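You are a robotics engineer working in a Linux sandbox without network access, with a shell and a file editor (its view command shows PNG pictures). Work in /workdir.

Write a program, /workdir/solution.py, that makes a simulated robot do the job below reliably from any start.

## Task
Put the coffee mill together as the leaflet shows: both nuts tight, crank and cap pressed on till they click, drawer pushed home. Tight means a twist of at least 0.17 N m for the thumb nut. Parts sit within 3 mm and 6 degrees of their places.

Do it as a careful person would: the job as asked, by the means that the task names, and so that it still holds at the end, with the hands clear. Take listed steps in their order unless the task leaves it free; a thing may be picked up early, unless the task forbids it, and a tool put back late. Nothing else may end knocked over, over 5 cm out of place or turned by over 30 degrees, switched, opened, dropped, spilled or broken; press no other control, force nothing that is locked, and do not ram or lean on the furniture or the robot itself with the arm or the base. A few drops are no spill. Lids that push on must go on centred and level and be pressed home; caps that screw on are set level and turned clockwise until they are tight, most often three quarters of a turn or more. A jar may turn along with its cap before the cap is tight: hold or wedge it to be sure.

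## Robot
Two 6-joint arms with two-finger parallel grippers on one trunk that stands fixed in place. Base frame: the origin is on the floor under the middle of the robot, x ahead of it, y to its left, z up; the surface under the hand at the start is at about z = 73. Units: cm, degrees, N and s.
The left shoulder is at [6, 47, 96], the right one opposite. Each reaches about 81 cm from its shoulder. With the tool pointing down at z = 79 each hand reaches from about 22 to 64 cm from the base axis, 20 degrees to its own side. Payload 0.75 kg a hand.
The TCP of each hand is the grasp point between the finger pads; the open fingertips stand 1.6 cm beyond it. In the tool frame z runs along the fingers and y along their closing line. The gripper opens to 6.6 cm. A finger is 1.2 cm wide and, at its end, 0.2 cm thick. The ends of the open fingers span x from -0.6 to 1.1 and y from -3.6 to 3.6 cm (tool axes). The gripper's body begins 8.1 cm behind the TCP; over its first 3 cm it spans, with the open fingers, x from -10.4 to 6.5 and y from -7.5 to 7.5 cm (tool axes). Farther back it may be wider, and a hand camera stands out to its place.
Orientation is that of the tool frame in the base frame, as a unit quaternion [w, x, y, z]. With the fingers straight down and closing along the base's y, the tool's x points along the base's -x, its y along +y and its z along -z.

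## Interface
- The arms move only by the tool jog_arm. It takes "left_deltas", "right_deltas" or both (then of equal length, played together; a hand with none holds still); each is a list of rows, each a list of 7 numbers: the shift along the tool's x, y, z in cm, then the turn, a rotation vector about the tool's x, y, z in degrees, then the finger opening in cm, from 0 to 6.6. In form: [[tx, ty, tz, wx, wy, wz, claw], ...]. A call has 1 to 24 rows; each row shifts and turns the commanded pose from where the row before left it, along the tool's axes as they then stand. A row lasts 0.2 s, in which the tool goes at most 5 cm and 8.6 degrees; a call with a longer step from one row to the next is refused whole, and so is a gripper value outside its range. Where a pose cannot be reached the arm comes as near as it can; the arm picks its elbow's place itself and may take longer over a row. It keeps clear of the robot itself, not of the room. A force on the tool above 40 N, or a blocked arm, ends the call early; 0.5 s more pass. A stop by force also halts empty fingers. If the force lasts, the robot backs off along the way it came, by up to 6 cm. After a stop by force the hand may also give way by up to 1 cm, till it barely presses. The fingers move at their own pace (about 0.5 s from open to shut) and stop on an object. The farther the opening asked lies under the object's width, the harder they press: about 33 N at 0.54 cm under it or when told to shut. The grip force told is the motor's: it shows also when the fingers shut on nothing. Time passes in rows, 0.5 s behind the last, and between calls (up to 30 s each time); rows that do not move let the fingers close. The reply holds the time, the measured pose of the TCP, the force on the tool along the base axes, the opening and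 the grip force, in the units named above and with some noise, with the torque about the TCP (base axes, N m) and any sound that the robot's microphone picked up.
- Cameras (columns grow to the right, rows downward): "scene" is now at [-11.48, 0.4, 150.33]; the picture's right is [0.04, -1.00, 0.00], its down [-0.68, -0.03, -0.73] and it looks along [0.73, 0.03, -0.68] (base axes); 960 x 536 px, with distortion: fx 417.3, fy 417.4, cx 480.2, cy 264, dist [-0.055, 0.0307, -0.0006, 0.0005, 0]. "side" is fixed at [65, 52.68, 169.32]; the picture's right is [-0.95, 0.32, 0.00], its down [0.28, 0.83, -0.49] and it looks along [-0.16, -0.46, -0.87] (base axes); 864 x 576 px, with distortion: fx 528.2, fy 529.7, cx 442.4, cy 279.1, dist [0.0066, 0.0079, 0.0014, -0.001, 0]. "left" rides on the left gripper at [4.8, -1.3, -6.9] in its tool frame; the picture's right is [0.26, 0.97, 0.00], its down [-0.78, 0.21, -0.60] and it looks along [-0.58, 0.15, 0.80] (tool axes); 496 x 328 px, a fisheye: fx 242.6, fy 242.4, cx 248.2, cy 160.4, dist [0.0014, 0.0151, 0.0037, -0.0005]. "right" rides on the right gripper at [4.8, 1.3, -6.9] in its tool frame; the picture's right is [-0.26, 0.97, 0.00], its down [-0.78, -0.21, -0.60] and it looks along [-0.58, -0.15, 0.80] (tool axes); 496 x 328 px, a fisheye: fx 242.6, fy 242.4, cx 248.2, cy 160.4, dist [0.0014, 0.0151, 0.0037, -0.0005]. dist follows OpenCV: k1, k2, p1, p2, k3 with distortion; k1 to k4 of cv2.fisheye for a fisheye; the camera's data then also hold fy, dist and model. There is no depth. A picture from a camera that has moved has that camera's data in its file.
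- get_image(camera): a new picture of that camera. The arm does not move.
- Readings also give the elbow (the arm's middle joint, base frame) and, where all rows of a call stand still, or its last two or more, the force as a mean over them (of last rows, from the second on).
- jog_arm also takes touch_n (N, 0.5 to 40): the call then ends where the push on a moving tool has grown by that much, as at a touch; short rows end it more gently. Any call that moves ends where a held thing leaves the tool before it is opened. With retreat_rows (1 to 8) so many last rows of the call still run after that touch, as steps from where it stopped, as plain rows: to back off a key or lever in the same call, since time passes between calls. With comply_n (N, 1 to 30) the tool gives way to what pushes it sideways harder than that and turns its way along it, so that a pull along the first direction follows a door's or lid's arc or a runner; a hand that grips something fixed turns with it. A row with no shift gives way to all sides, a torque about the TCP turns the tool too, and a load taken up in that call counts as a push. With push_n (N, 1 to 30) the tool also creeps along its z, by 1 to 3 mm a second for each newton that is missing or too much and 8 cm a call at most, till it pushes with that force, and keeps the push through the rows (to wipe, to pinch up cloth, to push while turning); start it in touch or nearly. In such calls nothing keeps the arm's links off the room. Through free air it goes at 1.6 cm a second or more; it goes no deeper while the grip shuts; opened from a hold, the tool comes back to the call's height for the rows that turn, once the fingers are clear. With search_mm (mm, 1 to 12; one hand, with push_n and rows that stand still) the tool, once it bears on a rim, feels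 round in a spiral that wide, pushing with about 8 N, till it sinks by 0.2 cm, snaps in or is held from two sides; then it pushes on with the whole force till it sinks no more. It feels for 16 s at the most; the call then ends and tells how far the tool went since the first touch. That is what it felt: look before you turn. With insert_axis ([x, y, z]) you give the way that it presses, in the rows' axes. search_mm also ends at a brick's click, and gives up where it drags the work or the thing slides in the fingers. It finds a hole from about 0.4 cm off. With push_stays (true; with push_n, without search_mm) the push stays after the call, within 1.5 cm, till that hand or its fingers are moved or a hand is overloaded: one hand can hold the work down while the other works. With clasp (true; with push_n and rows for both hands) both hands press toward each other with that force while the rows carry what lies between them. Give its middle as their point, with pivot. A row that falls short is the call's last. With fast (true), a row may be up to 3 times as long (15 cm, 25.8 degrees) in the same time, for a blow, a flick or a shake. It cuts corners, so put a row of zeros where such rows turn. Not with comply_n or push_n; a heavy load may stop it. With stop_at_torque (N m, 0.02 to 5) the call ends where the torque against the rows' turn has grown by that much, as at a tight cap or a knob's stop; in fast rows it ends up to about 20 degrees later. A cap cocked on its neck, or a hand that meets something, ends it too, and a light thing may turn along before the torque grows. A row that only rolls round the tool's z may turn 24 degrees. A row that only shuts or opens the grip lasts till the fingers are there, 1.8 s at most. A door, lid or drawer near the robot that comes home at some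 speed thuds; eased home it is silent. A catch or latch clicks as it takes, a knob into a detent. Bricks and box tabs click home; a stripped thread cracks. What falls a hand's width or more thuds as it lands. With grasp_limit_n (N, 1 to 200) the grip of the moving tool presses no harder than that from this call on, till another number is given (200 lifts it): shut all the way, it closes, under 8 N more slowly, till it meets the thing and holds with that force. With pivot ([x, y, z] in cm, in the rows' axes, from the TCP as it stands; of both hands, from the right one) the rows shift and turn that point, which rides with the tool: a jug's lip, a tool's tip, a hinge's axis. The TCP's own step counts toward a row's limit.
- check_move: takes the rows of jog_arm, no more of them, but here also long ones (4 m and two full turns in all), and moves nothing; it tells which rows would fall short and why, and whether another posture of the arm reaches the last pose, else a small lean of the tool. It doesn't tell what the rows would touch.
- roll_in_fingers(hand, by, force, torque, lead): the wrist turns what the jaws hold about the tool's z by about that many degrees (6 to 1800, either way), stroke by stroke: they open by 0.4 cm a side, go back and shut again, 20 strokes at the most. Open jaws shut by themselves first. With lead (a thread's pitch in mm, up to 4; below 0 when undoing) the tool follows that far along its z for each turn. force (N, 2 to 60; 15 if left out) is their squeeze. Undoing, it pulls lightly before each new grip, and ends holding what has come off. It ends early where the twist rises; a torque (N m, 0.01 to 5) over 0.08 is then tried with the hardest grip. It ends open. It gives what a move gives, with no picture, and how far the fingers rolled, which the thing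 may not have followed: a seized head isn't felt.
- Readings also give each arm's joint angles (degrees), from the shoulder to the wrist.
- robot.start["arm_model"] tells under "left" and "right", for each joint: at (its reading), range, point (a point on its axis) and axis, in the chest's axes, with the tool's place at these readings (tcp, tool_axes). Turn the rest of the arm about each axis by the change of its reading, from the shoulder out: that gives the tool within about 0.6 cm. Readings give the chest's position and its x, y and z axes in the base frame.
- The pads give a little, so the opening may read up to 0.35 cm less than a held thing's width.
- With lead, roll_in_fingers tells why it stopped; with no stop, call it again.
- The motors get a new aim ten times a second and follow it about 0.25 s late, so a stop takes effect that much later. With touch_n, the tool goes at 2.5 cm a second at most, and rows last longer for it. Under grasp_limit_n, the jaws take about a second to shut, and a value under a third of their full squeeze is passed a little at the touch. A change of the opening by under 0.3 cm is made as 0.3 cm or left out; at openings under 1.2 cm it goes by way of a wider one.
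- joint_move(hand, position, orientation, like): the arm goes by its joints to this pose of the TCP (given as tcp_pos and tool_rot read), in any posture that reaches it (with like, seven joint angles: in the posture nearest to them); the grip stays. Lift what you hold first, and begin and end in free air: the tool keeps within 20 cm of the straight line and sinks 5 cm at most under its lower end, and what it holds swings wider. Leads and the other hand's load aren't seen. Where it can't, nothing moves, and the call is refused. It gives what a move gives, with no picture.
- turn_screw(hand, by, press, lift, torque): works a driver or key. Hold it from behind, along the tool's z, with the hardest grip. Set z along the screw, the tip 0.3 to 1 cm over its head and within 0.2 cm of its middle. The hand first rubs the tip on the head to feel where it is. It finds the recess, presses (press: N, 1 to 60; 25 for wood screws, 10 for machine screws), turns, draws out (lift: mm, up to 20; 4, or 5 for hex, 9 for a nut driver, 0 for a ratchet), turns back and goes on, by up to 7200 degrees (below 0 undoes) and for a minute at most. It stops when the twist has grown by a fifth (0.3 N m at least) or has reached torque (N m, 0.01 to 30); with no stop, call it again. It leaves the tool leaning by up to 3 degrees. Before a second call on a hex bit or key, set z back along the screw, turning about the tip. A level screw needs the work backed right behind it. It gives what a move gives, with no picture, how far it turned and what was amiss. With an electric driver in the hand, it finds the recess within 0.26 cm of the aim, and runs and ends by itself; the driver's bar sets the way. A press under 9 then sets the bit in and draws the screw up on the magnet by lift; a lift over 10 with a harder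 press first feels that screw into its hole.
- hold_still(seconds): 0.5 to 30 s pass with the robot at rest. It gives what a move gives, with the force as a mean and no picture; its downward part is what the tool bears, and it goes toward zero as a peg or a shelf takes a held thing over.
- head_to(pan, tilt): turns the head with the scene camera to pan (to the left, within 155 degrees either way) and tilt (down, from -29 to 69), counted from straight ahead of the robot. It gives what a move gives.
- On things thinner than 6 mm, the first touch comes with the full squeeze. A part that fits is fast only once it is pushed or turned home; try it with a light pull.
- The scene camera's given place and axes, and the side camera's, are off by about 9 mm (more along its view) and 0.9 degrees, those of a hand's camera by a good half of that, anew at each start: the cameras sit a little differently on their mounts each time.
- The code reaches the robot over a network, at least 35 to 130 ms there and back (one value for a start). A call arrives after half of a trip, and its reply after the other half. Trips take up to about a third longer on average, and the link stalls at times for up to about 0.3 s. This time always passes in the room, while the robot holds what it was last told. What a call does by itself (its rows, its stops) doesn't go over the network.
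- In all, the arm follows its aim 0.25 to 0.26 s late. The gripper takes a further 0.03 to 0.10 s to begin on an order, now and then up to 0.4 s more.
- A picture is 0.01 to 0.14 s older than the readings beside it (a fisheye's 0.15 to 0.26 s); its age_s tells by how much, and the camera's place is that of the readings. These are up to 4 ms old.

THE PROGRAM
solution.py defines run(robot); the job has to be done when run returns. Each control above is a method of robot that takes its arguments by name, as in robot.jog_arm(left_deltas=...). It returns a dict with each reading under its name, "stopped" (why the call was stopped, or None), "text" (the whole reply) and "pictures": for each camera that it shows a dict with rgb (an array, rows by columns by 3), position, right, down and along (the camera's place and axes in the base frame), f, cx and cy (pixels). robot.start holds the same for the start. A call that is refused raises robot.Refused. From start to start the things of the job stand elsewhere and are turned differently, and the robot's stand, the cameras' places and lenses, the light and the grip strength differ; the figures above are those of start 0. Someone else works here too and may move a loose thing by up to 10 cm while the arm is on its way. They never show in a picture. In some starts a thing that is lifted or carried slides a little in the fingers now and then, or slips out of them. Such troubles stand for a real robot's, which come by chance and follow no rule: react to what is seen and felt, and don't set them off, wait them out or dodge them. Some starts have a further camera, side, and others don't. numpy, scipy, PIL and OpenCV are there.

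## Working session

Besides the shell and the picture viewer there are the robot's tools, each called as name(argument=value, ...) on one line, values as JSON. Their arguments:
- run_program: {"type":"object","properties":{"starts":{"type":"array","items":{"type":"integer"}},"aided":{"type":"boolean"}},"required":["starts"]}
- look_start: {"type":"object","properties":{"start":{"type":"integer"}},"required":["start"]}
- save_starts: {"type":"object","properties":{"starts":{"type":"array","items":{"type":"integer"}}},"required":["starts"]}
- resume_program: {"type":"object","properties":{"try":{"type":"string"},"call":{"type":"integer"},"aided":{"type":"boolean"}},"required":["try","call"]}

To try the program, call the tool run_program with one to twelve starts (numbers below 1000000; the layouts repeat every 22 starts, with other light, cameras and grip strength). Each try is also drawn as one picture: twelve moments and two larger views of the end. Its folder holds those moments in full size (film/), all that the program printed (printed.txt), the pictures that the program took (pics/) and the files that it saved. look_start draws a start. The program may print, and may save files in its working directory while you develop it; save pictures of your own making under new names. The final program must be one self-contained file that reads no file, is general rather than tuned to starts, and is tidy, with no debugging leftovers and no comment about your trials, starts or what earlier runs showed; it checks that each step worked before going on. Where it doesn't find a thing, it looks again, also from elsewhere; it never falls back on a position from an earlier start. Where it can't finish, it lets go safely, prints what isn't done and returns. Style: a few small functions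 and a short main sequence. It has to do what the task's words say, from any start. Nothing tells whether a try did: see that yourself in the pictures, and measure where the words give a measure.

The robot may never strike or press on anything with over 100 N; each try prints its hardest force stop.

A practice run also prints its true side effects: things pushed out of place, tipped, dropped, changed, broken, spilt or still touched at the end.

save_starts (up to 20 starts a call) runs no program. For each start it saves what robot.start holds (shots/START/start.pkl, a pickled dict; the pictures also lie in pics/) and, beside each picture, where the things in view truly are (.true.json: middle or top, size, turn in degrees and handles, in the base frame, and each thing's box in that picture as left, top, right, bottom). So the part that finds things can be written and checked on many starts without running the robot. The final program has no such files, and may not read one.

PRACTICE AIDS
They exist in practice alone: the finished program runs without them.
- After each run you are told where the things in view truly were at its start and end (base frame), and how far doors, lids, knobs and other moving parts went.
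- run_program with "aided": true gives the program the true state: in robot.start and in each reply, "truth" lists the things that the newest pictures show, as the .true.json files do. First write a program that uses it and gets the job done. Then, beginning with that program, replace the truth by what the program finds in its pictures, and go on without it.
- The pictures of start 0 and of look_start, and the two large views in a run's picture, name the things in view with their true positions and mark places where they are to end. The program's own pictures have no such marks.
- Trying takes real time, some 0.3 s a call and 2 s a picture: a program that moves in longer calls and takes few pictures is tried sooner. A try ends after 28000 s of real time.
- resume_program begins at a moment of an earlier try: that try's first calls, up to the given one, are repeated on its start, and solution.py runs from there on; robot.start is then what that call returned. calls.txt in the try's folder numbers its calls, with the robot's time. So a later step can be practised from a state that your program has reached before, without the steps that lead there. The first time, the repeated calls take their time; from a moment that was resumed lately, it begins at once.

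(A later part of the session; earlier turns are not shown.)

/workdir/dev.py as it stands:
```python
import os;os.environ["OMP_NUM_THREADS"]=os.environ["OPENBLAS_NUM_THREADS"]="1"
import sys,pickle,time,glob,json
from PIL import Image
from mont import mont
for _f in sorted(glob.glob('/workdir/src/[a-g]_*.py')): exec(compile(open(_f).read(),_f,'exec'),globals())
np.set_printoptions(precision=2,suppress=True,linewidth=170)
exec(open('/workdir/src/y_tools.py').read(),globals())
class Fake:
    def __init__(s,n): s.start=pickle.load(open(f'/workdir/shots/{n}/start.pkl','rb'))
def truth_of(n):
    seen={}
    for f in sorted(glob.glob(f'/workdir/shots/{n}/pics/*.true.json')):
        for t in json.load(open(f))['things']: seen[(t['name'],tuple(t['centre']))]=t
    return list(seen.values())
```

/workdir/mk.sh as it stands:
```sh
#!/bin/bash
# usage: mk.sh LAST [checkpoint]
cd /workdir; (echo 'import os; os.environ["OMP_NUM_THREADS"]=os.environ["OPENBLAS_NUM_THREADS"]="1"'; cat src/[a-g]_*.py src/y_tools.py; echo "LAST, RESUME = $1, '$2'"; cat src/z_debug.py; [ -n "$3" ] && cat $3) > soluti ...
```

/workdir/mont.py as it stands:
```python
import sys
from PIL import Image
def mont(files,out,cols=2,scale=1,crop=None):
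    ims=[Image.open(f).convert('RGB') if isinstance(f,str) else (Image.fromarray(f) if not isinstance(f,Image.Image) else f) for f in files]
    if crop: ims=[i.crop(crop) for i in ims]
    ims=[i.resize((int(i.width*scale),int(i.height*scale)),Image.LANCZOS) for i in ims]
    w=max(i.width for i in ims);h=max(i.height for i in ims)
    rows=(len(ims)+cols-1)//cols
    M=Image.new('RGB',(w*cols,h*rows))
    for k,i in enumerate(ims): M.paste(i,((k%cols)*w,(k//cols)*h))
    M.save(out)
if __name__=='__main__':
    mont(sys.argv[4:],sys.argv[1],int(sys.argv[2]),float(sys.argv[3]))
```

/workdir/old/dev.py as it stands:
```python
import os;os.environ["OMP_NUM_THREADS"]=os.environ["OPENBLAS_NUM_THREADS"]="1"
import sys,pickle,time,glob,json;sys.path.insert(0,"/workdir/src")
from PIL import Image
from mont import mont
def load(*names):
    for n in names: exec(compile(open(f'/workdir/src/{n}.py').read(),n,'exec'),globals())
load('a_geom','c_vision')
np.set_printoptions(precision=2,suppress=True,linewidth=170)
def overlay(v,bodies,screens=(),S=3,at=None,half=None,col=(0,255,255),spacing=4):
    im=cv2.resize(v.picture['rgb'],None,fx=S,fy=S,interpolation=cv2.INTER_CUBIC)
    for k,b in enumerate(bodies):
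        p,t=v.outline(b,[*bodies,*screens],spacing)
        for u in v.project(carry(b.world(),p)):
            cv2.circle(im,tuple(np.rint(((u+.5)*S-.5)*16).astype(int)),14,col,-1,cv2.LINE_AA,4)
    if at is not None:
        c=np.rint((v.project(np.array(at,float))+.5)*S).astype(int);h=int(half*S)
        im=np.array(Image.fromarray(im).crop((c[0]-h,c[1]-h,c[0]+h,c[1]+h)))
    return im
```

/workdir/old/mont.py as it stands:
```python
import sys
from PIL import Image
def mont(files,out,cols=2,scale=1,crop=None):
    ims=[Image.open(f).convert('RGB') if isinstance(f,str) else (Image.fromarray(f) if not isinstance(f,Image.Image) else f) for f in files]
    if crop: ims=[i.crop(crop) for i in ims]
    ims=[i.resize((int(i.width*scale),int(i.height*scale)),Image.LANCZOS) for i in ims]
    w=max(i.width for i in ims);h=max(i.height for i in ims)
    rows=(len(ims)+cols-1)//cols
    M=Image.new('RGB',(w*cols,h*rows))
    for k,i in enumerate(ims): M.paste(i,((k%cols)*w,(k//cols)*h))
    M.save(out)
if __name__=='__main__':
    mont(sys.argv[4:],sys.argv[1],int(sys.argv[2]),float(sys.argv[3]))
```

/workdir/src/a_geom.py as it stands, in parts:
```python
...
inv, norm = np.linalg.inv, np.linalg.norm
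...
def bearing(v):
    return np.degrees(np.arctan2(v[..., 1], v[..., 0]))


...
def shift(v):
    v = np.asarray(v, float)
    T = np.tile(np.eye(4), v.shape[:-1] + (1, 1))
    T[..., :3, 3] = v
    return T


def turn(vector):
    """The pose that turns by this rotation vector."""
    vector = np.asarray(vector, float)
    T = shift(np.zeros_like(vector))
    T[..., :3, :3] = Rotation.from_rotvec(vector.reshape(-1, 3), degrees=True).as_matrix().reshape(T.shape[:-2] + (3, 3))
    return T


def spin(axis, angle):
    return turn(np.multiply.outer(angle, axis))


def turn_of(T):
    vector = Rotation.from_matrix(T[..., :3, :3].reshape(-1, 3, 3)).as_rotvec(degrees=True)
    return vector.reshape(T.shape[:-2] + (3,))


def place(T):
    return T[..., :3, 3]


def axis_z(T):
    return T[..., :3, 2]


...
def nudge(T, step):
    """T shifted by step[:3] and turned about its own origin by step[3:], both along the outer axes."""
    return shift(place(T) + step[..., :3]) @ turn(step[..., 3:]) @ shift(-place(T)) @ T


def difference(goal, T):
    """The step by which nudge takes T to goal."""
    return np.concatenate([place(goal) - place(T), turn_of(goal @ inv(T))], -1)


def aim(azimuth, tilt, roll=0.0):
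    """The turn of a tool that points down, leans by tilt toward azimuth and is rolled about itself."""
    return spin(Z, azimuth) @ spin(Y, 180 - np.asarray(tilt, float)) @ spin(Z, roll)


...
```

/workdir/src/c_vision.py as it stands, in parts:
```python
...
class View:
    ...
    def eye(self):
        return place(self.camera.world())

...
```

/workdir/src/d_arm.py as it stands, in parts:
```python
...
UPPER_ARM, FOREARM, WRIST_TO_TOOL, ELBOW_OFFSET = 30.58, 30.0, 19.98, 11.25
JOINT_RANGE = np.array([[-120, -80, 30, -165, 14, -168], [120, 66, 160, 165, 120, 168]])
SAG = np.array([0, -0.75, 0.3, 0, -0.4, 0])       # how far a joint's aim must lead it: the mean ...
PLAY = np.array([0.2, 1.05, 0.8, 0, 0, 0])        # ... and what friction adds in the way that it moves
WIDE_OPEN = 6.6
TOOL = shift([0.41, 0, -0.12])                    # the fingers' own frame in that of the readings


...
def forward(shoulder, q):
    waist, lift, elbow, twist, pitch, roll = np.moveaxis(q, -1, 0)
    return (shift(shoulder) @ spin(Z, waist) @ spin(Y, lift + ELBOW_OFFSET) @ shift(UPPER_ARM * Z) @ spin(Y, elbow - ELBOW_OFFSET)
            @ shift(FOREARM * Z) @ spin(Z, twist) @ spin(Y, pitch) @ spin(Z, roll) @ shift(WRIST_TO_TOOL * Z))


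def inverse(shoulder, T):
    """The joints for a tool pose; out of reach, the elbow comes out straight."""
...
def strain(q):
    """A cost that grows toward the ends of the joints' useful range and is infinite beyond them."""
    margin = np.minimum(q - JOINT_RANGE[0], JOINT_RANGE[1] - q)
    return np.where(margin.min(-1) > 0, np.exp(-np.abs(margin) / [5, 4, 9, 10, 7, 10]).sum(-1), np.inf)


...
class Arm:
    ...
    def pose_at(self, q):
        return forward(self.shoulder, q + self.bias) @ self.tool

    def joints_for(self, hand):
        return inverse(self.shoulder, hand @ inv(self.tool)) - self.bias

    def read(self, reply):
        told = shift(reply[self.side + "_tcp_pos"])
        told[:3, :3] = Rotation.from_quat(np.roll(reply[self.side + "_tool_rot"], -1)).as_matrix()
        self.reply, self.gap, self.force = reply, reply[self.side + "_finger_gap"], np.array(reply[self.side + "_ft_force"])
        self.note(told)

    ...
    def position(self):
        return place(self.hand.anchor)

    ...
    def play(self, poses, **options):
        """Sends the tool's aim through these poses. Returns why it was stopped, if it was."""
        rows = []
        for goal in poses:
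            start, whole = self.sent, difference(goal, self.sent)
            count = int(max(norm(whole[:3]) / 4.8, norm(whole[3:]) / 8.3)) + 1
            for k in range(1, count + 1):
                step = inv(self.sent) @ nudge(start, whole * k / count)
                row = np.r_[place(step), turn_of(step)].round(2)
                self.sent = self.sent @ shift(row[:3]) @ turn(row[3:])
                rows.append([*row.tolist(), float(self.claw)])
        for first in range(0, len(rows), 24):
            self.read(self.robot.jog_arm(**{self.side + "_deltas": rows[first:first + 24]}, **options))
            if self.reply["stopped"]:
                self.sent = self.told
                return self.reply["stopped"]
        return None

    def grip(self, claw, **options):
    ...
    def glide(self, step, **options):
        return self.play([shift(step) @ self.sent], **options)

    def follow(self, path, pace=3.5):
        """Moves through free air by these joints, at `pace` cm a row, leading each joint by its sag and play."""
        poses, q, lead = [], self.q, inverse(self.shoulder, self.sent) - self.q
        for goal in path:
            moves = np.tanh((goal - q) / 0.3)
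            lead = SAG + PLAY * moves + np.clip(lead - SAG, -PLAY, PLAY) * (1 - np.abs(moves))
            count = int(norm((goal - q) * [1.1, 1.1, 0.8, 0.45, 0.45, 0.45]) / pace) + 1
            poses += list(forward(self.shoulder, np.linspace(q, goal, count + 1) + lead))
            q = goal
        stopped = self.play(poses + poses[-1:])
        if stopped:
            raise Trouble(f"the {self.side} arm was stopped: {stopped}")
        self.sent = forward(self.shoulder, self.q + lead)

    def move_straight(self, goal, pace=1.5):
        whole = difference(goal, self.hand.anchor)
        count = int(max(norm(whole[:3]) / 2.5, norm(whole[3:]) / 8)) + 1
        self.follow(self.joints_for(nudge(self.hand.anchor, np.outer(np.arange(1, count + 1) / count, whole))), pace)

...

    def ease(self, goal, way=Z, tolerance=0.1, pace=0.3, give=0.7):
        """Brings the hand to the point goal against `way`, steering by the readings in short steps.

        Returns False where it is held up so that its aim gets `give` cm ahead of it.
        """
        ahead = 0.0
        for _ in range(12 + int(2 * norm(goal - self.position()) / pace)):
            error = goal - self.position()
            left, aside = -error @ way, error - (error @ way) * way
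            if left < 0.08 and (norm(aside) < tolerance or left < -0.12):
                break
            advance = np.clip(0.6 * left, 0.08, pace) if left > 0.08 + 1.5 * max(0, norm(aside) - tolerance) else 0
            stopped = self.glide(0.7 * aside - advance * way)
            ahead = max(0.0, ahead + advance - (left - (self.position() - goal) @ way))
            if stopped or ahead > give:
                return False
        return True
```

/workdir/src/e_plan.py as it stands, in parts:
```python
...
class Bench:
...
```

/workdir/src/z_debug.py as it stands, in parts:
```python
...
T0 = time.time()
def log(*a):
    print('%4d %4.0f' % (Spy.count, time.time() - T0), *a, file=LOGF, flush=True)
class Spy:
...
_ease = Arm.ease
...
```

```bash
cd /workdir; cat > lag.py <<'EOF'
from dev import *
def told_of(d,side):
    T=shift(d[side+'_tcp_pos']);T[:3,:3]=Rotation.from_quat(np.roll(d[side+'_tool_rot'],-1)).as_matrix();return T
def jac(sh,q):
    T=forward(sh,q);J=np.array([difference(forward(sh,q+1e-3*e),T)/1e-3 for e in np.eye(6)]).T
    J[:3]*=0.01*180/np.pi   # m/rad
    return J
def load(f):
    rows,start=pickle.load(open(f,'rb'));out=[]
    sent={s:told_of(start,s) for s in('left','right')}
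    for side,rs,opt,d in rows:
        sh=np.array([6.0,47 if side=='left' else -47,96]);path=[]
        for r in rs:
            sent[side]=sent[side]@shift(r[:3])@turn(r[3:6]);path.append(inverse(sh,sent[side]))
        T=told_of(d,side);q=inverse(sh,T)
        W=np.r_[d[side+'_ft_force'],d[side+'_torque']]
        out.append(dict(side=side,q=q,qj=np.array(d[side+'_joint angles']),cmd=path[-1],path=np.array(path),tau=jac(sh,q).T@W,opt=opt,stopped=d.get('stopped'),n=len(rs),W=W,t=d['time_s']))
        if d.get('stopped') or 'push_n' in opt: sent[side]=T
    return out
if __name__=='__main__':
    o=load(sys.argv[1])
    for k,e in enumerate(o):
        if e['side']==sys.argv[2] and int(sys.argv[3])<=k<int(sys.argv[4]): print(k,e['n'],'q',e['q'].round(1),'lead',e['cmd']-e['q'],'tau',e['tau'],e['stopped'] or '',e['opt'] or '')
EOF
python3 lag.py runs/017_start4/rows.pkl right 0 400 | cut -c1-200 | awk 'NR<25 || NR>60'
```

```text
1 20 q [ 14.1 -15.7 110.4   0.7  84.7  14.3] lead [ 0.14 -0.32  0.04 -0.67 -0.18  0.18] tau [ 0.19 -0.25 -2.82  0.13 -1.43  0.02]  
4 2 q [ 14.1 -16.  110.6   0.7  84.4  14.4] lead [ 0.16 -0.05 -0.15 -0.69  0.1   0.08] tau [-0.31  0.03 -2.54 -0.29 -1.45  0.01]  
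5 2 q [ 13.8 -16.  110.6   0.8  84.3  14.1] lead [ 0.39 -0.04 -0.16 -0.81  0.13  0.32] tau [ 0.11  0.06 -1.79  0.04 -1.07  0.01]  
23 23 q [ 57.2  33.6  68.7 -23.5  67.6  -0.4] lead [-0.36  0.66 -0.79  0.17 -0.27 -0.58] tau [-0.62  0.75  3.7   0.51  2.89  0.03]  
24 22 q [ 55.5  38.4  72.3 -41.7  45.5 -79.3] lead [-0.19  0.38  0.58 -0.31 -0.48 -0.25] tau [ 0.38 -2.27 -1.69 -0.2  -0.31  0.11]  
25 3 q [ 56.2  39.7  70.8 -42.1  45.3 -79.3] lead [ 0.06  0.39 -0.34 -0.6  -0.33  0.27] tau [-1.8   0.18  3.08  0.41  2.44  0.09]  
26 6 q [ 56.4  28.5  75.8 -42.7  45.3 -79.3] lead [ 0.03 -1.1   0.45 -0.23 -0.19  0.33] tau [ 1.84  0.89 -2.65 -0.28 -2.42 -0.09]  
27 24 q [ 57.1  31.5  64.3 -26.   60.5  11.8] lead [ 0.11  0.43 -0.52  0.04  0.08  0.5 ] tau [-1.43  0.88  3.41  0.04  2.48 -0.08]  
28 6 q [ 57.2  32.   62.  -22.4  63.8  31.9] lead [ 0.16  0.47 -0.51  0.07  0.1   0.29] tau [-1.18  1.56  4.32  0.19  3.02 -0.05]  
29 6 q [ 57.3  43.3  58.2 -22.1  64.2  32.1] lead [ 0.14  0.53 -0.49  0.11 -0.15  0.1 ] tau [-1.52  1.34  3.83  0.11  2.82 -0.04]  
30 3 q [ 57.4  40.5  59.  -21.9  65.   32.1] lead [ 0.07 -1.83  1.5  -0.04 -0.88  0.05] tau [ 0.48  0.23 -2.95 -0.19 -2.9   0.02]  
31 14 q [ 37.3  48.4  44.7  12.   67.5 -50.6] lead [ 0.09  0.32 -0.35 -0.05 -0.26 -0.21] tau [ 0.19  1.61  3.76 -0.31  3.05 -0.  ]  
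32 3 q [ 38.2  50.3  43.2  12.1  68.5 -50.6] lead [ 0.05 -0.11  0.56 -0.26 -0.82 -0.17] tau [1.68 2.68 4.88 0.14 3.8  0.01]  
33 3 q [ 38.2  48.1  45.3  11.8  68.  -50.7] lead [ 0.04 -1.61  0.66 -0.16 -0.28 -0.12] tau [-1.34 -1.12 -4.7  -0.01 -4.31  0.03]  
34 12 q [ 42.9  29.2  79.1   9.1  43.7 -16.7] lead [ 0.21 -0.95 -0.24 -0.3   0.09  0.4 ] tau [-0.8   0.27 -3.52 -0.06 -2.43 -0.02]  
35 4 q [ 42.9  33.6  75.4   9.1  44.2 -16.5] lead [ 0.32  0.47 -0.66 -0.48  0.16  0.75] tau [ 0.23 -0.38  1.44 -0.08  1.2  -0.04]  
36 3 q [ 43.1  30.4  77.    8.8  44.4 -16. ] lead [ 0.19 -1.44  0.51 -0.37  0.04  0.39] tau [-0.38  0.39 -3.33 -0.04 -2.59 -0.04]  
37 13 q [54.  39.  58.6  0.1 65.9 62.6] lead [-0.05  0.17 -0.05 -0.01 -0.31  0.16] tau [ 0.04  1.98  4.49  0.04  3.05 -0.01]  
38 19 q [ 8.  25.7 91.7 55.2 67.  13.8] lead [ 0.29 -1.21  0.21 -0.43 -0.28 -0.1 ] tau [-1.46  1.41 -2.11  0.3  -2.27 -0.02]  
39 14 q [ 34.7  12.6  95.1  -6.6  67.1 -11.5] lead [ 0.13 -0.75  0.24 -0.81  0.18 -0.  ] tau [ 0.73 -0.39 -3.3   0.27 -2.2   0.06]  
40 13 q [ 14.1 -14.9 109.7   1.5  82.2  15.2] lead [ 0.49 -0.16 -0.25 -0.68  0.58  1.08] tau [ 0.08 -0.11 -2.51  0.04 -1.74 -0.01]  
41 3 q [ 14.2 -13.2 109.    1.9  82.8  16.1] lead [ 0.61  0.77 -1.14 -0.63  0.65  0.68] tau [-0.13  0.53  2.71 -0.26  1.22 -0.04]  
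46 3 q [ 14.3 -15.4 109.6   1.9  83.2  15.8] lead [ 0.6  -0.11 -0.18 -0.69  0.33  0.61] tau [-0.04 -0.4  -3.15  0.06 -1.64  0.03]  
65 2 q [ 14.3 -15.7 109.9   2.   83.1  15.7] lead [ 0.61  0.23 -0.54 -0.8   0.37  0.75] tau [-0.15  0.35  0.04 -0.19 -0.35 -0.01]  
```

```bash
cd /workdir; python3 lag.py runs/017_start4/rows.pkl right 0 400 | cut -c1-160 | tail -48
```

```text
32 3 q [ 38.2  50.3  43.2  12.1  68.5 -50.6] lead [ 0.05 -0.11  0.56 -0.26 -0.82 -0.17] tau [1.68 2.68 4.88 0.14 3.8  0.01]  
33 3 q [ 38.2  48.1  45.3  11.8  68.  -50.7] lead [ 0.04 -1.61  0.66 -0.16 -0.28 -0.12] tau [-1.34 -1.12 -4.7  -0.01 -4.31  0.03]  
34 12 q [ 42.9  29.2  79.1   9.1  43.7 -16.7] lead [ 0.21 -0.95 -0.24 -0.3   0.09  0.4 ] tau [-0.8   0.27 -3.52 -0.06 -2.43 -0.02]  
35 4 q [ 42.9  33.6  75.4   9.1  44.2 -16.5] lead [ 0.32  0.47 -0.66 -0.48  0.16  0.75] tau [ 0.23 -0.38  1.44 -0.08  1.2  -0.04]  
36 3 q [ 43.1  30.4  77.    8.8  44.4 -16. ] lead [ 0.19 -1.44  0.51 -0.37  0.04  0.39] tau [-0.38  0.39 -3.33 -0.04 -2.59 -0.04]  
37 13 q [54.  39.  58.6  0.1 65.9 62.6] lead [-0.05  0.17 -0.05 -0.01 -0.31  0.16] tau [ 0.04  1.98  4.49  0.04  3.05 -0.01]  
38 19 q [ 8.  25.7 91.7 55.2 67.  13.8] lead [ 0.29 -1.21  0.21 -0.43 -0.28 -0.1 ] tau [-1.46  1.41 -2.11  0.3  -2.27 -0.02]  
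39 14 q [ 34.7  12.6  95.1  -6.6  67.1 -11.5] lead [ 0.13 -0.75  0.24 -0.81  0.18 -0.  ] tau [ 0.73 -0.39 -3.3   0.27 -2.2   0.06]  
40 13 q [ 14.1 -14.9 109.7   1.5  82.2  15.2] lead [ 0.49 -0.16 -0.25 -0.68  0.58  1.08] tau [ 0.08 -0.11 -2.51  0.04 -1.74 -0.01]  
41 3 q [ 14.2 -13.2 109.    1.9  82.8  16.1] lead [ 0.61  0.77 -1.14 -0.63  0.65  0.68] tau [-0.13  0.53  2.71 -0.26  1.22 -0.04]  
46 3 q [ 14.3 -15.4 109.6   1.9  83.2  15.8] lead [ 0.6  -0.11 -0.18 -0.69  0.33  0.61] tau [-0.04 -0.4  -3.15  0.06 -1.64  0.03]  
65 2 q [ 14.3 -15.7 109.9   2.   83.1  15.7] lead [ 0.61  0.23 -0.54 -0.8   0.37  0.75] tau [-0.15  0.35  0.04 -0.19 -0.35 -0.01]  
66 24 q [ 25.   45.4  80.9  79.8  50.  -57.7] lead [ 0.12  0.21 -0.12  0.24 -0.35 -0.6 ] tau [ 1.1  -1.19  1.32 -0.49  1.6  -0.05]  
87 24 q [ 13.1 -15.9 111.    2.8  81.4  14.6] lead [ 0.71 -0.44 -0.02 -0.93  0.68  0.78] tau [-0.11 -0.17 -2.78  0.08 -1.9  -0.01]  
96 3 q [ 14.6 -13.2 108.8   1.9  83.1  15.8] lead [ 0.64  0.57 -1.   -0.89  0.49  0.63] tau [-0.09  0.71  2.57 -0.07  1.08 -0.02]  
119 2 q [ 14.7 -12.9 108.3   1.7  83.1  15.9] lead [ 0.53  0.27 -0.46 -0.71  0.44  0.48] tau [-0.01 -0.15  0.24  0.02  0.23 -0.01]  
120 20 q [ 32.6  23.5  89.5  46.7  30.2 -74.4] lead [ 0.17  0.42 -0.65 -0.63 -0.09  0.27] tau [ 0.72 -0.09  2.37 -0.33  1.48 -0.04]  
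130 2 q [ 32.6  23.7  89.1  46.1  30.3 -74.1] lead [ 0.16  0.21 -0.19 -0.04 -0.23 -0.02] tau [ 0.54  0.11  2.06 -0.2   1.05  0.02]  
131 7 q [ 28.4  35.   87.   67.2  37.9 -71.8] lead [-0.14  0.55 -0.66  0.09  0.06 -0.18] tau [ 0.74 -0.07  2.45 -0.62  1.21 -0.07]  
148 2 q [ 28.4  35.3  86.5  67.5  38.1 -72.1] lead [-0.06  0.25 -0.21 -0.27 -0.08  0.12] tau [ 0.42 -1.24  0.   -0.02  0.46 -0.05]  
149 19 q [35.7 34.2 78.8  4.7 50.2 51.7] lead [ 0.26 -1.27 -0.4  -0.65 -0.03  0.39] tau [ 0.03  2.21  0.05  0.12 -0.71  0.08]  
150 14 q [ 8.9 44.1 87.4 71.8 64.3 13.7] lead [-0.15  0.32 -0.06 -0.61  0.19  0.17] tau [-0.74 -1.55 -1.44  0.48 -0.31 -0.02]  
152 2 q [ 8.9 44.3 87.4 71.8 64.4 13.7] lead [-0.14  0.2  -0.01 -0.62  0.11  0.19] tau [-0.69 -1.47 -1.11  0.35 -0.14 -0.03]  
153 6 q [ 8.9 31.9 92.1 71.9 64.7 13.4] lead [-0.12 -1.39  0.24 -0.51 -0.09  0.2 ] tau [-1.35  1.64 -1.73  0.56 -2.16  0.01]  
154 24 q [ 19.   34.5  80.   55.1  56.  -75. ] lead [ 0.16  0.35 -0.71 -0.87 -0.38  0.02] tau [ 1.2  -0.56  2.52 -0.46  2.22  0.03]  
155 6 q [ 21.2  35.2  77.3  51.2  53.9 -94.3] lead [ 0.14  0.16 -0.46 -0.65 -0.21 -0.02] tau [ 1.58 -0.13  1.98 -0.14  1.81  0.05]  
156 5 q [ 21.1  43.5  74.7  50.7  53.5 -94.3] lead [-0.12  0.41 -0.66 -0.44 -0.01  0.04] tau [ 1.7   0.49  2.96 -0.4   2.06  0.06]  
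157 4 q [ 21.   45.9  74.6  51.9  52.6 -96.4] lead [-0.14  0.27 -0.02 -0.15 -0.44 -0.03] tau [ 0.5  -1.59  0.15  0.08  0.96 -0.01]  
158 4 q [ 20.8  48.1  74.5  53.6  51.2 -98.9] lead [-0.16  0.24 -0.26  0.01 -0.47  0.05] tau [ 1.79  0.13  2.66 -0.56  2.23 -0.07]  
159 1 q [ 20.8  48.4  74.4  53.9  51.  -99.3] lead [-0.02  0.3  -0.17 -0.13 -0.51  0.12] tau [ 1.14  0.05  2.4  -0.55  1.97 -0.05]  
160 1 q [ 20.8  48.5  74.5  54.3  50.5 -99.9] lead [ 0.02  0.34 -0.02 -0.19 -0.3   0.22] tau [ 0.66 -1.51  0.21  0.03  1.   -0.05]  
161 1 q [  20.8   48.7   74.5   54.8   50.2 -100.5] lead [ 0.09  0.27  0.53 -0.19 -0.43  0.24] tau [ 0.15 -1.82 -1.42  0.4  -0.07 -0.04]  
162 1 q [  20.8   48.8   75.2   55.2   49.8 -101.2] lead [ 0.15  0.13  0.69 -0.12 -0.45  0.16] tau [-0.67 -1.34 -1.05  0.16 -0.16 -0.04]  
163 1 q [  20.8   48.9   75.3   55.4   49.6 -101.4] lead [ 0.14  0.04  0.91 -0.02 -0.52 -0.  ] tau [-0.31 -2.17 -1.64  0.39 -0.12 -0.04]  
164 1 q [  20.9   48.8   76.    55.7   49.2 -101.7] lead [ 0.11  0.16  0.45 -0.17 -0.3   0.11] tau [-0.83 -2.07 -2.1   0.41 -0.61 -0.07]  
165 2 q [  20.8   48.8   76.1   56.2   49.  -102. ] lead [ 0.14  0.11  0.31 -0.67 -0.11  0.37] tau [-1.11 -2.8  -2.97  0.56 -0.95 -0.09]  
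166 7 q [ 20.9  44.3  76.7  54.   51.3 -97.9] lead [ 0.08 -1.83 -0.33 -0.55 -0.06  0.53] tau [-0.44  3.95  1.06 -0.45 -1.09  0.03]  
167 11 q [ 20.8  23.   85.6  53.4  51.5 -97.4] lead [ 0.08 -1.52  0.28  0.07 -0.45 -0.13] tau [-2.15  2.06 -2.23  0.11 -2.54 -0.04]  
168 24 q [43.4 41.9 47.2  2.5 45.9 -0.7] lead [ 0.19  0.3  -0.84 -0.58 -0.36  0.48] tau [-0.18  0.84  2.79 -0.    2.25  0.05]  
169 1 q [43.4 41.9 47.3  2.4 45.2 -0.5] lead [ 0.19  0.31 -0.93 -0.51  0.37  0.28] tau [-0.28  0.17  0.16 -0.01  0.19  0.04]  
170 5 q [43.5 42.  52.7  2.1 42.3 -0.1] lead [ 0.24 -1.91  0.07 -0.54 -0.18  0.29] tau [-0.01  2.69 -1.09  0.06 -1.88  0.05]  
173 1 q [43.6 41.7 50.9  1.8 43.4  0.2] lead [ 0.17 -0.5  -0.24 -0.33 -0.37  0.11] tau [-0.5   3.17  4.41 -0.07  2.6   0.04]  
174 3 q [43.7 44.9 59.2  2.4 31.1 -0.6] lead [ 0.12 -3.69 -8.52 -0.86 11.88  0.89] tau [ 0.41  0.53  1.89  0.04  1.19 -0.  ]  {'push_n': 8, 'search_mm': 4, 'ins
175 5 q [43.7 48.6 61.8  1.9 19.2 -0. ] lead [-0.26  1.75  2.14 -0.3   0.48  0.25] tau [ -0.03 -10.99  -7.34   0.13  -2.62   0.05]  
178 1 q [43.7 48.7 62.1  1.4 18.4  0.6] lead [-0.32  1.82  2.27  0.28  0.71 -0.59] tau [  0.66 -12.51  -9.47  -0.01  -3.68  -0.1 ]  
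179 1 q [43.7 48.5 62.6  1.9 17.6  0.2] lead [-0.34  1.91  2.44  0.02  0.86 -0.36] tau [  0.49 -14.09 -10.84   0.01  -4.27  -0.08]  
180 2 q [43.7 49.6 63.9  1.7 17.5  0.4] lead [-0.32  0.86  1.16  0.2   0.99 -0.59] tau [ 0.5  -7.19 -6.09  0.04 -2.46 -0.03]  
181 17 q [43.4 44.8 54.9  1.3 35.   1. ] lead [-0.07 -1.59 -0.69  0.13  0.39 -0.26] tau [0.21 3.22 1.61 0.09 0.24 0.06]  
```

```bash
cd /workdir; cat plot.py | head -30; cat > lag2.py <<'EOF'
from lag import *
D=[]
for n in (0,1,3,4):
    o=load(f'runs/017_start{n}/rows.pkl');prev={}
    for e in o:
        s=e['side']
        if s in prev and not e['opt'] and not e['stopped']:
            p=prev[s];P=np.r_[[p['cmd']],e['path']]
            D.append(dict(n=n,s=s,q=e['q'],dq=e['q']-p['q'],lead=e['cmd']-e['q'],lead0=p['cmd']-p['q'],P=P,rows=e['n'],dt=e['t']-p['t'],W=e['W']))
        prev[s]=e
pickle.dump(D,open('lagD.pkl','wb'))
W,H=1500,900;im=np.full((H,W,3),255,np.uint8)
cols={(0,'left'):(255,0,0),(0,'right'):(150,0,0),(1,'left'):(0,200,0),(1,'right'):(0,110,0),(3,'left'):(0,0,255),(3,'right'):(0,160,255),(4,'left'):(0,0,0),(4,'right'):(200,0,200)}
for j in range(6):
    x0,y0=(j%3)*500+250,(j//3)*450+225
    for g in (-2,-1,0,1,2): cv2.line(im,(x0-240,y0-int(g*90)),(x0+240,y0-int(g*90)),(200,200,200))
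    cv2.line(im,(x0,y0-200),(x0,y0+200),(200,200,200));cv2.putText(im,'j%d'%j,(x0-230,y0-200),0,.6,(0,0,0))
    for d in D:
        x=np.arcsinh(d['dq'][j]/.2)*40
        cv2.circle(im,(int(x0+np.clip(x,-240,240)),int(y0-d['lead'][j]*90)),2,cols[d['n'],d['s']],-1)
Image.fromarray(im).save('v/a.png')
EOF
python3 lag2.py
```

```text
import numpy as np,cv2
def plot(series,w=320,h=240,title=''):
    im=np.full((h,w,3),255,np.uint8);A=np.concatenate([np.asarray(s) for s in series]);lo,hi=A.min(0),A.max(0)+1e-9
    for s,c in zip(series,[(200,0,0),(0,0,200),(0,150,0),(150,0,150),(0,0,0),(200,150,0)]*3):
        p=((np.asarray(s)-lo)/(hi-lo)*[w-20,-(h-40)]+[10,h-10]).astype(np.int32)
        cv2.polylines(im,[p],False,c,1)
        for u in p:cv2.circle(im,tuple(map(int,u)),1,c,-1)
    cv2.putText(im,f'{title} x {lo[0]:.1f}..{hi[0]:.1f} y {lo[1]:.2f}..{hi[1]:.2f}',(3,14),0,.42,(0,0,0),1);return im
```

View /workdir/v/a.png

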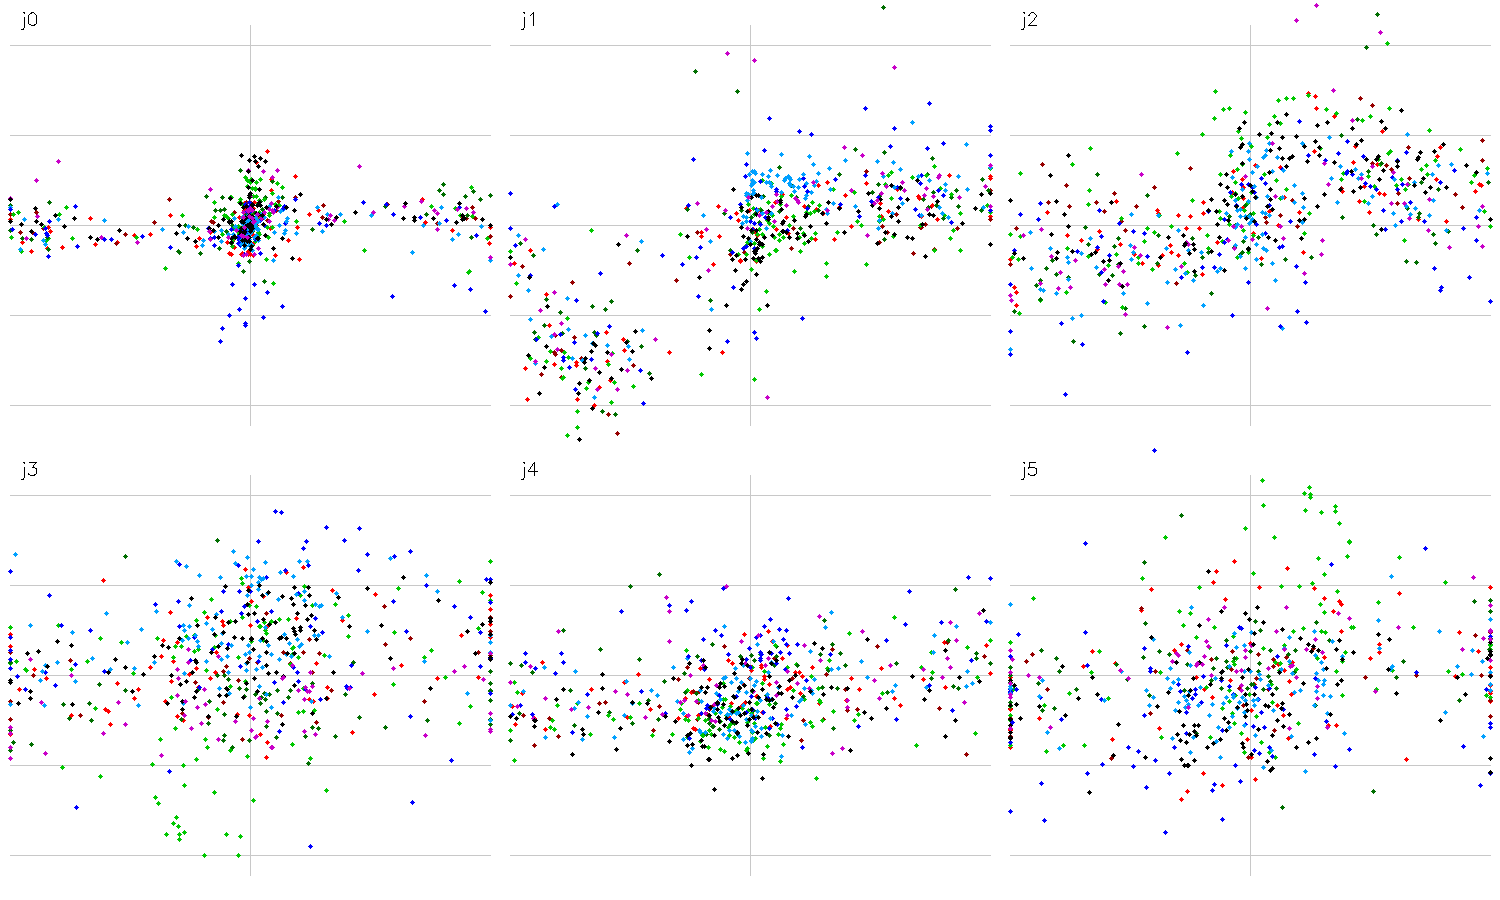

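```bash
cd /workdir; cat > lag3.py <<'EOF'
from lag import *
def grav(sh,q):
    # horizontal lever arms of elbow, wrist, tool about lift / elbow / twist / pitch
    a=np.radians(q[...,1]+ELBOW_OFFSET);b=np.radians(q[...,1]+q[...,2])
    T=forward(sh,q);W=spin(Z,q[...,0]);zt=axis_z(T);out=W[...,:3,0]
    A3=W@spin(Y,q[...,1]+q[...,2]);A4=A3@spin(Z,q[...,3])
    g=lambda ax:(np.cross(zt,-Z)*ax).sum(-1)
    return np.sin(a),np.sin(b),(zt*out).sum(-1),g(A3[...,:3,2]),g(A4[...,:3,1])
R=[]
for n in (0,1,3,4):
  rows,start=pickle.load(open(f'runs/017_start{n}/rows.pkl','rb'))
  for s in('left','right'):
    sh=np.array([6.0,47 if s=='left' else -47,96]);T0=told_of(start,s);rel=np.eye(4);L=[];qp=inverse(sh,T0)
    for side,rs,opt,d in rows:
        if side!=s: continue
        if d.get('stopped') or 'push_n' in opt: break
        P=[rel]
        for r in rs: rel=rel@shift(r[:3])@turn(r[3:6]);P.append(rel)
        q=inverse(sh,told_of(d,s));L.append((rel,q,q-qp,len(rs),inverse(sh,T0@np.array(P)),d[s+'_ft_force']));qp=q
    rel=np.array([l[0] for l in L]);q=np.array([l[1] for l in L]);dq=np.array([l[2] for l in L])
    # direction of last command change
    def lastdir(P):
        d=np.zeros(6)
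        for j in range(6):
            k=np.flatnonzero(np.abs(P[:,j]-P[-1,j])>1.2)
            d[j]=np.sign(P[-1,j]-P[k[-1],j]) if len(k) else 0
        return d
    sg=np.array([lastdir(l[4]) for l in L]);sg=np.where((np.abs(dq)>.3)&(sg==0),np.sign(dq),sg)
    def res(x):
        lead=inverse(sh,nudge(T0,x[:6])@rel)-q
        return ((lead-x[6:12]-x[12:18]*sg)*(sg!=0)*[3,1,1,1,1,1]).ravel()
    x=least_squares(res,np.zeros(18),loss='soft_l1',f_scale=.2).x
    r=res(x).reshape(-1,6)
    print(n,s,len(L),'D',x[:6],'cmd0 tilt',turn_of(nudge(T0,x[:6])@inv(spin(Y,180))),'sag',x[6:12],'play',x[12:],'sd',np.sqrt((r**2).sum(0)/(sg!=0).sum(0)))
    R.append(dict(n=n,s=s,q=q,dq=dq,sg=sg,lead=inverse(sh,nudge(T0,x[:6])@rel)-q,g=np.array(grav(sh,q)).T,rows=np.array([l[3] for l in L]),P=[l[4] for l in L]))
pickle.dump(R,open('lagR.pkl','wb'))
EOF
python3 lag3.py
```

```text
0 left 69 D [-0.06 -0.2   0.67 -0.67 -0.67 -0.14] cmd0 tilt [ 0.02 -0.21 -0.25] sag [-0.27 -1.03 -0.56  0.09  0.02 -0.09] play [0.14 0.8  0.45 0.14 0.11 0.14] sd [0.42 0.47 0.33 0.3  0.22 0.33]
0 right 36 D [ 0.06  0.22  0.33  0.22 -0.62  0.28] cmd0 tilt [-0.35 -0.05  0.5 ] sag [ 0.3  -0.66 -0.38 -0.22 -0.14 -0.04] play [0.06 0.69 0.4  0.19 0.08 0.14] sd [0.47 0.43 0.27 0.25 0.23 0.33]
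1 left 109 D [ 0.46  0.15  0.86 -0.92 -0.79  0.44] cmd0 tilt [-0.23 -0.22  0.32] sag [ 0.52 -1.11 -0.81 -0.04  0.06 -0.03] play [0.06 0.85 0.48 0.2  0.12 0.16] sd [0.47 0.43 0.43 0.33 0.28 0.35]
1 right 58 D [ 0.46 -0.23  0.44  0.64 -0.43 -0.74] cmd0 tilt [-0.05  0.15 -0.4 ] sag [-0.62 -0.72 -0.37  0.01 -0.09  0.05] play [0.19 0.71 0.35 0.14 0.07 0.22] sd [0.45 0.44 0.35 0.39 0.24 0.4 ]
3 left 55 D [ 0.35  0.17  1.09 -0.98 -0.93  0.31] cmd0 tilt [-0.3  -0.36 -0.03] sag [ 0.38 -1.41 -0.48  0.23 -0.14  0.06] play [0.08 0.85 0.38 0.2  0.05 0.1 ] sd [0.26 0.51 0.25 0.38 0.26 0.34]
3 right 113 D [-0.61  1.14  0.57  0.34 -1.09  2.17] cmd0 tilt [-0.13 -0.3   2.4 ] sag [ 2.01 -0.87 -0.62  0.07 -0.1  -0.02] play [0.06 0.79 0.43 0.22 0.18 0.07] sd [0.45 0.35 0.29 0.36 0.24 0.31]
4 left 122 D [-0.19 -0.39  0.35 -0.3  -0.42 -0.65] cmd0 tilt [ 0.28  0.26 -0.77] sag [-0.57 -0.77 -0.48  0.2  -0.1  -0.11] play [0.05 0.77 0.43 0.2  0.18 0.11] sd [0.32 0.37 0.28 0.26 0.25 0.28]
4 right 54 D [-0.17  0.14  0.75  0.85 -0.7   0.26] cmd0 tilt [ 0.15 -0.02  0.6 ] sag [ 0.36 -0.98 -0.58 -0.    0.02  0.13] play [0.05 0.78 0.45 0.21 0.11 0.17] sd [0.5  0.44 0.32 0.27 0.27 0.24]
```

```bash
cd /workdir; python3 - <<'EOF'
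import re
s=open('src/d_arm.py').read()
s=s.replace('''SAG = np.array([0, -0.75, 0.3, 0, -0.4, 0])       # how far a joint's aim must lead it: the mean ...
PLAY = np.array([0.2, 1.05, 0.8, 0, 0, 0])        # ... and what friction adds in the way that it moves''','''SAG = np.array([0, -0.7, -0.05, 0, -0.15, 0])     # how far a joint's aim must lead it: the mean ...
PLAY = np.array([0.1, 0.85, 0.45, 0.1, 0.1, 0.1])  # ... and what friction adds in the way that it moves''')
s=s.replace('''            if self.reply["stopped"]:
                self.sent = self.told
                return self.reply["stopped"]
        return None
''','''            if self.reply["stopped"] or "push_n" in options:
                self.sent = self.told
            if self.reply["stopped"]:
                break
        return self.reply["stopped"]

    def lead(self):
        return inverse(self.shoulder, self.sent) - self.q
''')
s=s.replace('''        poses, q, lead = [], self.q, inverse(self.shoulder, self.sent) - self.q
''','''        poses, q, lead = [], self.q, self.lead()
''')
s=s.replace('''        self.sent = forward(self.shoulder, self.q + lead)
''','''        self.sent = forward(self.shoulder, self.q + self.lead() + RESYNC * (lead - self.lead()))
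''')
s=s.replace('WIDE_OPEN = 6.6\n','WIDE_OPEN = 6.6\nRESYNC = 0.0\n')
i=s.index('    def ease(')
s=s[:i]+'''    def twitch(self, step, tip, way):
        """Makes a small step of the tip, as far as it can with joints that need not first cross their play."""
        weight = np.diag([1, 1, 1, 0.1, 0.1, 0.1])
        weight[:3, :3] -= 0.5 * np.outer(way, way)
        slope = weight @ difference(self.pose_at(self.q + np.eye(6)) @ tip, self.hand.anchor @ tip).T
        lead, moves = self.lead(), np.linalg.solve(slope, weight @ step)
        ahead = np.clip(PLAY - np.sign(moves) * (lead - SAG), 0, 2 * PLAY)
        free = np.abs(moves) > [0, 0.2 * ahead[1] * (moves[1] < 0), 0.15 + 0.2 * ahead[2], 0, 0, 0]
        moves[~free], moves[free] = 0, np.linalg.lstsq(slope[:, free], weight @ step, rcond=0.01)[0]
        lead += moves + 0.7 * np.tanh(moves / 0.1) * np.clip(PLAY - np.sign(moves) * (lead - SAG), 0, 2 * PLAY)
        return self.play([forward(self.shoulder, self.q + lead)])

    def ease(self, goal, tip=np.eye(4), way=Z, tolerance=0.1, pace=0.3, give=0.7):
        """Brings the tip, a frame on the hand, to goal against `way`, steering by the readings in short steps.

        Returns False where it is held up so that its aim gets `give` cm ahead of it.
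        """
        ahead, error = 0.0, difference(goal, self.hand.anchor @ tip)
        for _ in range(12 + int(2 * norm(error[:3]) / pace)):
            left = -error[:3] @ way
            aside = error[:3] + left * way
            if left < 0.08 and (norm(aside) < tolerance or left < -0.12):
                break
            advance = np.clip(0.6 * left, 0.08, pace) if left > 0.08 + 1.5 * max(0, norm(aside) - tolerance) else 0
            stopped = self.twitch(np.r_[0.7 * aside - advance * way, 0.5 * error[3:]], tip, way)
            error = difference(goal, self.hand.anchor @ tip)
            ahead = max(0.0, ahead + advance - max(0.0, left + error[:3] @ way))
            if stopped or ahead > give:
                return False
        return True
'''
open('src/d_arm.py','w').write(s)
EOF
cat > x3.py <<'EOF'
def old_ease(self, goal, way=Z, tolerance=0.1, pace=0.3, give=0.7):
        ahead = 0.0
        for _ in range(12 + int(2 * norm(goal - self.position()) / pace)):
            error = goal - self.position()
            left, aside = -error @ way, error - (error @ way) * way
            if left < 0.08 and (norm(aside) < tolerance or left < -0.12):
                break
            advance = np.clip(0.6 * left, 0.08, pace) if left > 0.08 + 1.5 * max(0, norm(aside) - tolerance) else 0
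            stopped = self.glide(0.7 * aside - advance * way)
            ahead = max(0.0, ahead + advance - (left - (self.position() - goal) @ way))
            if stopped or ahead > give:
                return False
        return True
def run(robot):
    robot=Spy(robot);b=Bench(robot);rng=np.random.default_rng(1);R=[]
    for a in b.arms:
        T=shift([33,.85*a.shoulder[1],104])@aim(0,0)
        a.read(robot.joint_move(hand=a.side,position=place(T).tolist(),orientation=np.roll(Rotation.from_matrix(T[:3,:3]).as_quat(),1).tolist()));a.sent=T;log('sync',a.lead())
    for a in b.arms:
        for k in range(10):
            while True:
                p=np.array([55,-3,90])+rng.uniform(-1,1,3)*[6,6,3];H=shift(p)@aim(bearing(p-a.shoulder)+rng.uniform(-35,35),rng.uniform(30,65),rng.choice([0,180]))
                if strain(a.joints_for(H))<.6 and strain(a.joints_for(shift(5*Z)@H))<1 and H[2,0]>0:break
            for mode in (0,1):
                a.follow([a.joints_for(shift([-8,0,10])@H)]);a.follow([a.joints_for(shift(4*Z)@H)]);e0=difference(shift(4*Z)@H,a.hand.anchor)
                a.move_straight(shift(1.2*Z)@H);e1=difference(shift(1.2*Z)@H,a.hand.anchor)
                G=shift([*rng.normal(0,.15,2),0])@H;r=[mode,e0,e1]
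                for dz in (0,-.7):
                    c=Spy.count;g=shift(dz*Z)@G
                    ok=_ease(a,g,tolerance=.06,pace=.25) if mode else old_ease(a,place(g),tolerance=.06,pace=.25)
                    r+=[ok,Spy.count-c,difference(g,a.hand.anchor)];log('RES',a.side,mode,r[-3:])
                R.append(r)
        a.follow([a.joints_for(shift([33,.85*a.shoulder[1],104])@aim(0,0))])
    pickle.dump(R,open('R.pkl','wb'))
    pickle.dump((Spy.rows, {k: v for k, v in robot.start.items() if k != 'pictures'}), open('rows.pkl', 'wb'))
EOF
./mk.sh 0 "" x3.py
```

```text
1305 solution.py
```

run_program(starts=[0,1], aided=true)

```text
start 0: the program ran to its end; ended at 610 s after 346 calls; force stops 0; side effects: none; picture: runs/018_start0/film.png
truly, at the start (base frame, cm): burr spindle middle [65.2, 10.2, 79.5], turned -70.0 degrees; burr ring middle [40.7, -2.2, 74.9], turned 144.0 degrees; bean hopper middle [59.3, -12.5, 77.2], turned -173.0 degrees; hopper lid middle [41.8, -26.8, 75.4], turned -149.0 degrees; setting collar middle [50.7, -37.5, 73.6], turned -27.0 degrees; grounds drawer middle [44.7, 13.8, 76.4], turned -93.0 degrees; thumb nut middle [48.7, -13.7, 75.3], turned -56.0 degrees; thumb nut middle [52.2, -25.7, 75.3], turned 2.0 degrees; mill crank middle [58.5, 35.9, 74.8], turned 25.0 degrees; spindle cap middle [63.3, -35.6, 73.9], turned 179.0 degrees; mill box middle [55.5, 0.5, 79.1], turned -90.0 degrees; coffee mill board middle [54.5, 0.5, 73.7], turned -90.0 degrees
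truly, at the end (base frame, cm): burr spindle middle [65.2, 10.2, 79.5], turned -70.0 degrees; burr ring middle [40.7, -2.2, 74.9], turned 144.0 degrees; bean hopper middle [59.3, -12.5, 77.2], turned -173.0 degrees; hopper lid middle [41.8, -26.8, 75.4], turned -149.0 degrees; setting collar middle [50.7, -37.5, 73.6], turned -27.0 degrees; grounds drawer middle [44.7, 13.8, 76.4], turned -93.0 degrees; thumb nut middle [48.7, -13.7, 75.3], turned -56.0 degrees; thumb nut middle [52.2, -25.7, 75.3], turned 2.0 degrees; mill crank middle [58.5, 35.9, 74.8], turned 25.0 degrees; spindle cap middle [63.3, -35.6, 73.9], turned 179.0 degrees

start 1: the program ran to its end; ended at 613 s after 378 calls; force stops 0; side effects: none; picture: runs/018_start1/film.png
truly, at the start (base frame, cm): burr spindle middle [62.4, 26.7, 79.5], turned -98.0 degrees; burr ring middle [50.8, 29.4, 75.3], turned 32.0 degrees; bean hopper middle [54.5, -19.5, 77.2], turned 0.0 degrees; hopper lid middle [68.4, -28.9, 74.9], turned 98.0 degrees; setting collar middle [40.6, -19.6, 74.5], turned 63.0 degrees; grounds drawer middle [39.9, 14.0, 76.0], turned 177.0 degrees; thumb nut middle [44.5, -28.2, 75.3], turned -166.0 degrees; thumb nut middle [58.6, -38.0, 75.3], turned 157.0 degrees; mill crank middle [56.9, 33.1, 74.9], turned -75.0 degrees; spindle cap middle [42.7, -32.5, 75.4], turned -120.0 degrees; mill box middle [55.5, -4.5, 79.1], turned -90.0 degrees; coffee mill board middle [54.5, -4.5, 73.7], turned -90.0 degrees
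truly, at the end (base frame, cm): burr spindle middle [62.4, 26.7, 79.5], turned -98.0 degrees; burr ring middle [50.8, 29.4, 75.3], turned 32.0 degrees; bean hopper middle [54.5, -19.5, 77.2], turned 0.0 degrees; hopper lid middle [68.4, -28.9, 74.9], turned 98.0 degrees; setting collar middle [40.6, -19.6, 74.5], turned 64.0 degrees; grounds drawer middle [39.9, 14.0, 76.0], turned 177.0 degrees; thumb nut middle [44.5, -28.2, 75.3], turned -166.0 degrees; thumb nut middle [58.6, -38.0, 75.3], turned 157.0 degrees; mill crank middle [56.9, 33.1, 74.9], turned -75.0 degrees; spindle cap middle [42.7, -32.5, 75.4], turned -120.0 degrees
```

```bash
cd /workdir; cat > r3.py <<'EOF'
from dev import *
R=sum([pickle.load(open(f,'rb')) for f in sys.argv[1:]],[])
rms=lambda a:np.sqrt((np.array(a)**2).mean(0))
print('coarse',np.mean([r[1] for r in R],0),rms([r[1] for r in R]));print('hover',np.mean([r[2] for r in R],0),rms([r[2] for r in R]))
for m in sorted({r[0] for r in R}):
    for k in (3,6):
        S=[r[k:k+3] for r in R if r[0]==m];E=np.array([s[2] for s in S])
        print(m,k,'ok',np.mean([s[0] for s in S]),'calls',np.mean([s[1] for s in S]),'rms',rms(E),'xy',np.sort(norm(E[:,:2],axis=1))[[len(E)//2,-4,-2,-1]],'z',np.sort(E[:,2])[[0,len(E)//2,-4,-1]])
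EOF
python3 r3.py runs/018_start*/R.pkl; grep sync runs/018_start*/log.txt
```

```text
coarse [ 0.1  -0.01  0.99  0.01 -0.74  0.  ] [0.14 0.2  0.99 0.75 0.76 0.18]
hover [ 0.17 -0.03  1.02 -0.05 -0.81 -0.04] [0.19 0.22 1.05 0.79 0.84 0.16]
0 3 ok 0.975 calls 1.7 rms [0.19 0.24 0.32 1.   1.12 0.15] xy [0.32 0.43 0.47 0.51] z [-0.48  0.29  0.44  0.55]
0 6 ok 0.975 calls 6.125 rms [0.05 0.05 0.16 1.1  1.17 0.18] xy [0.05 0.12 0.13 0.19] z [-0.17  0.1   0.29  0.4 ]
1 3 ok 1.0 calls 1.1 rms [0.21 0.2  0.52 0.78 0.88 0.16] xy [0.27 0.41 0.53 0.58] z [0.13 0.5  0.72 1.17]
1 6 ok 1.0 calls 1.375 rms [0.14 0.12 0.39 0.68 0.8  0.17] xy [0.16 0.26 0.28 0.58] z [-0.04  0.31  0.57  1.  ]
runs/018_start0/log.txt:   1    1 sync [ 0.27 -0.97 -0.05 -0.07 -0.06  0.17]
runs/018_start0/log.txt:   2    1 sync [-0.1  -1.14  0.14  0.02  0.17  0.01]
runs/018_start1/log.txt:   1    1 sync [ 0.16 -1.02  0.02 -0.07 -0.08  0.28]
runs/018_start1/log.txt:   2    1 sync [ 0.04 -1.2   0.21 -0.01  0.05 -0.19]
```

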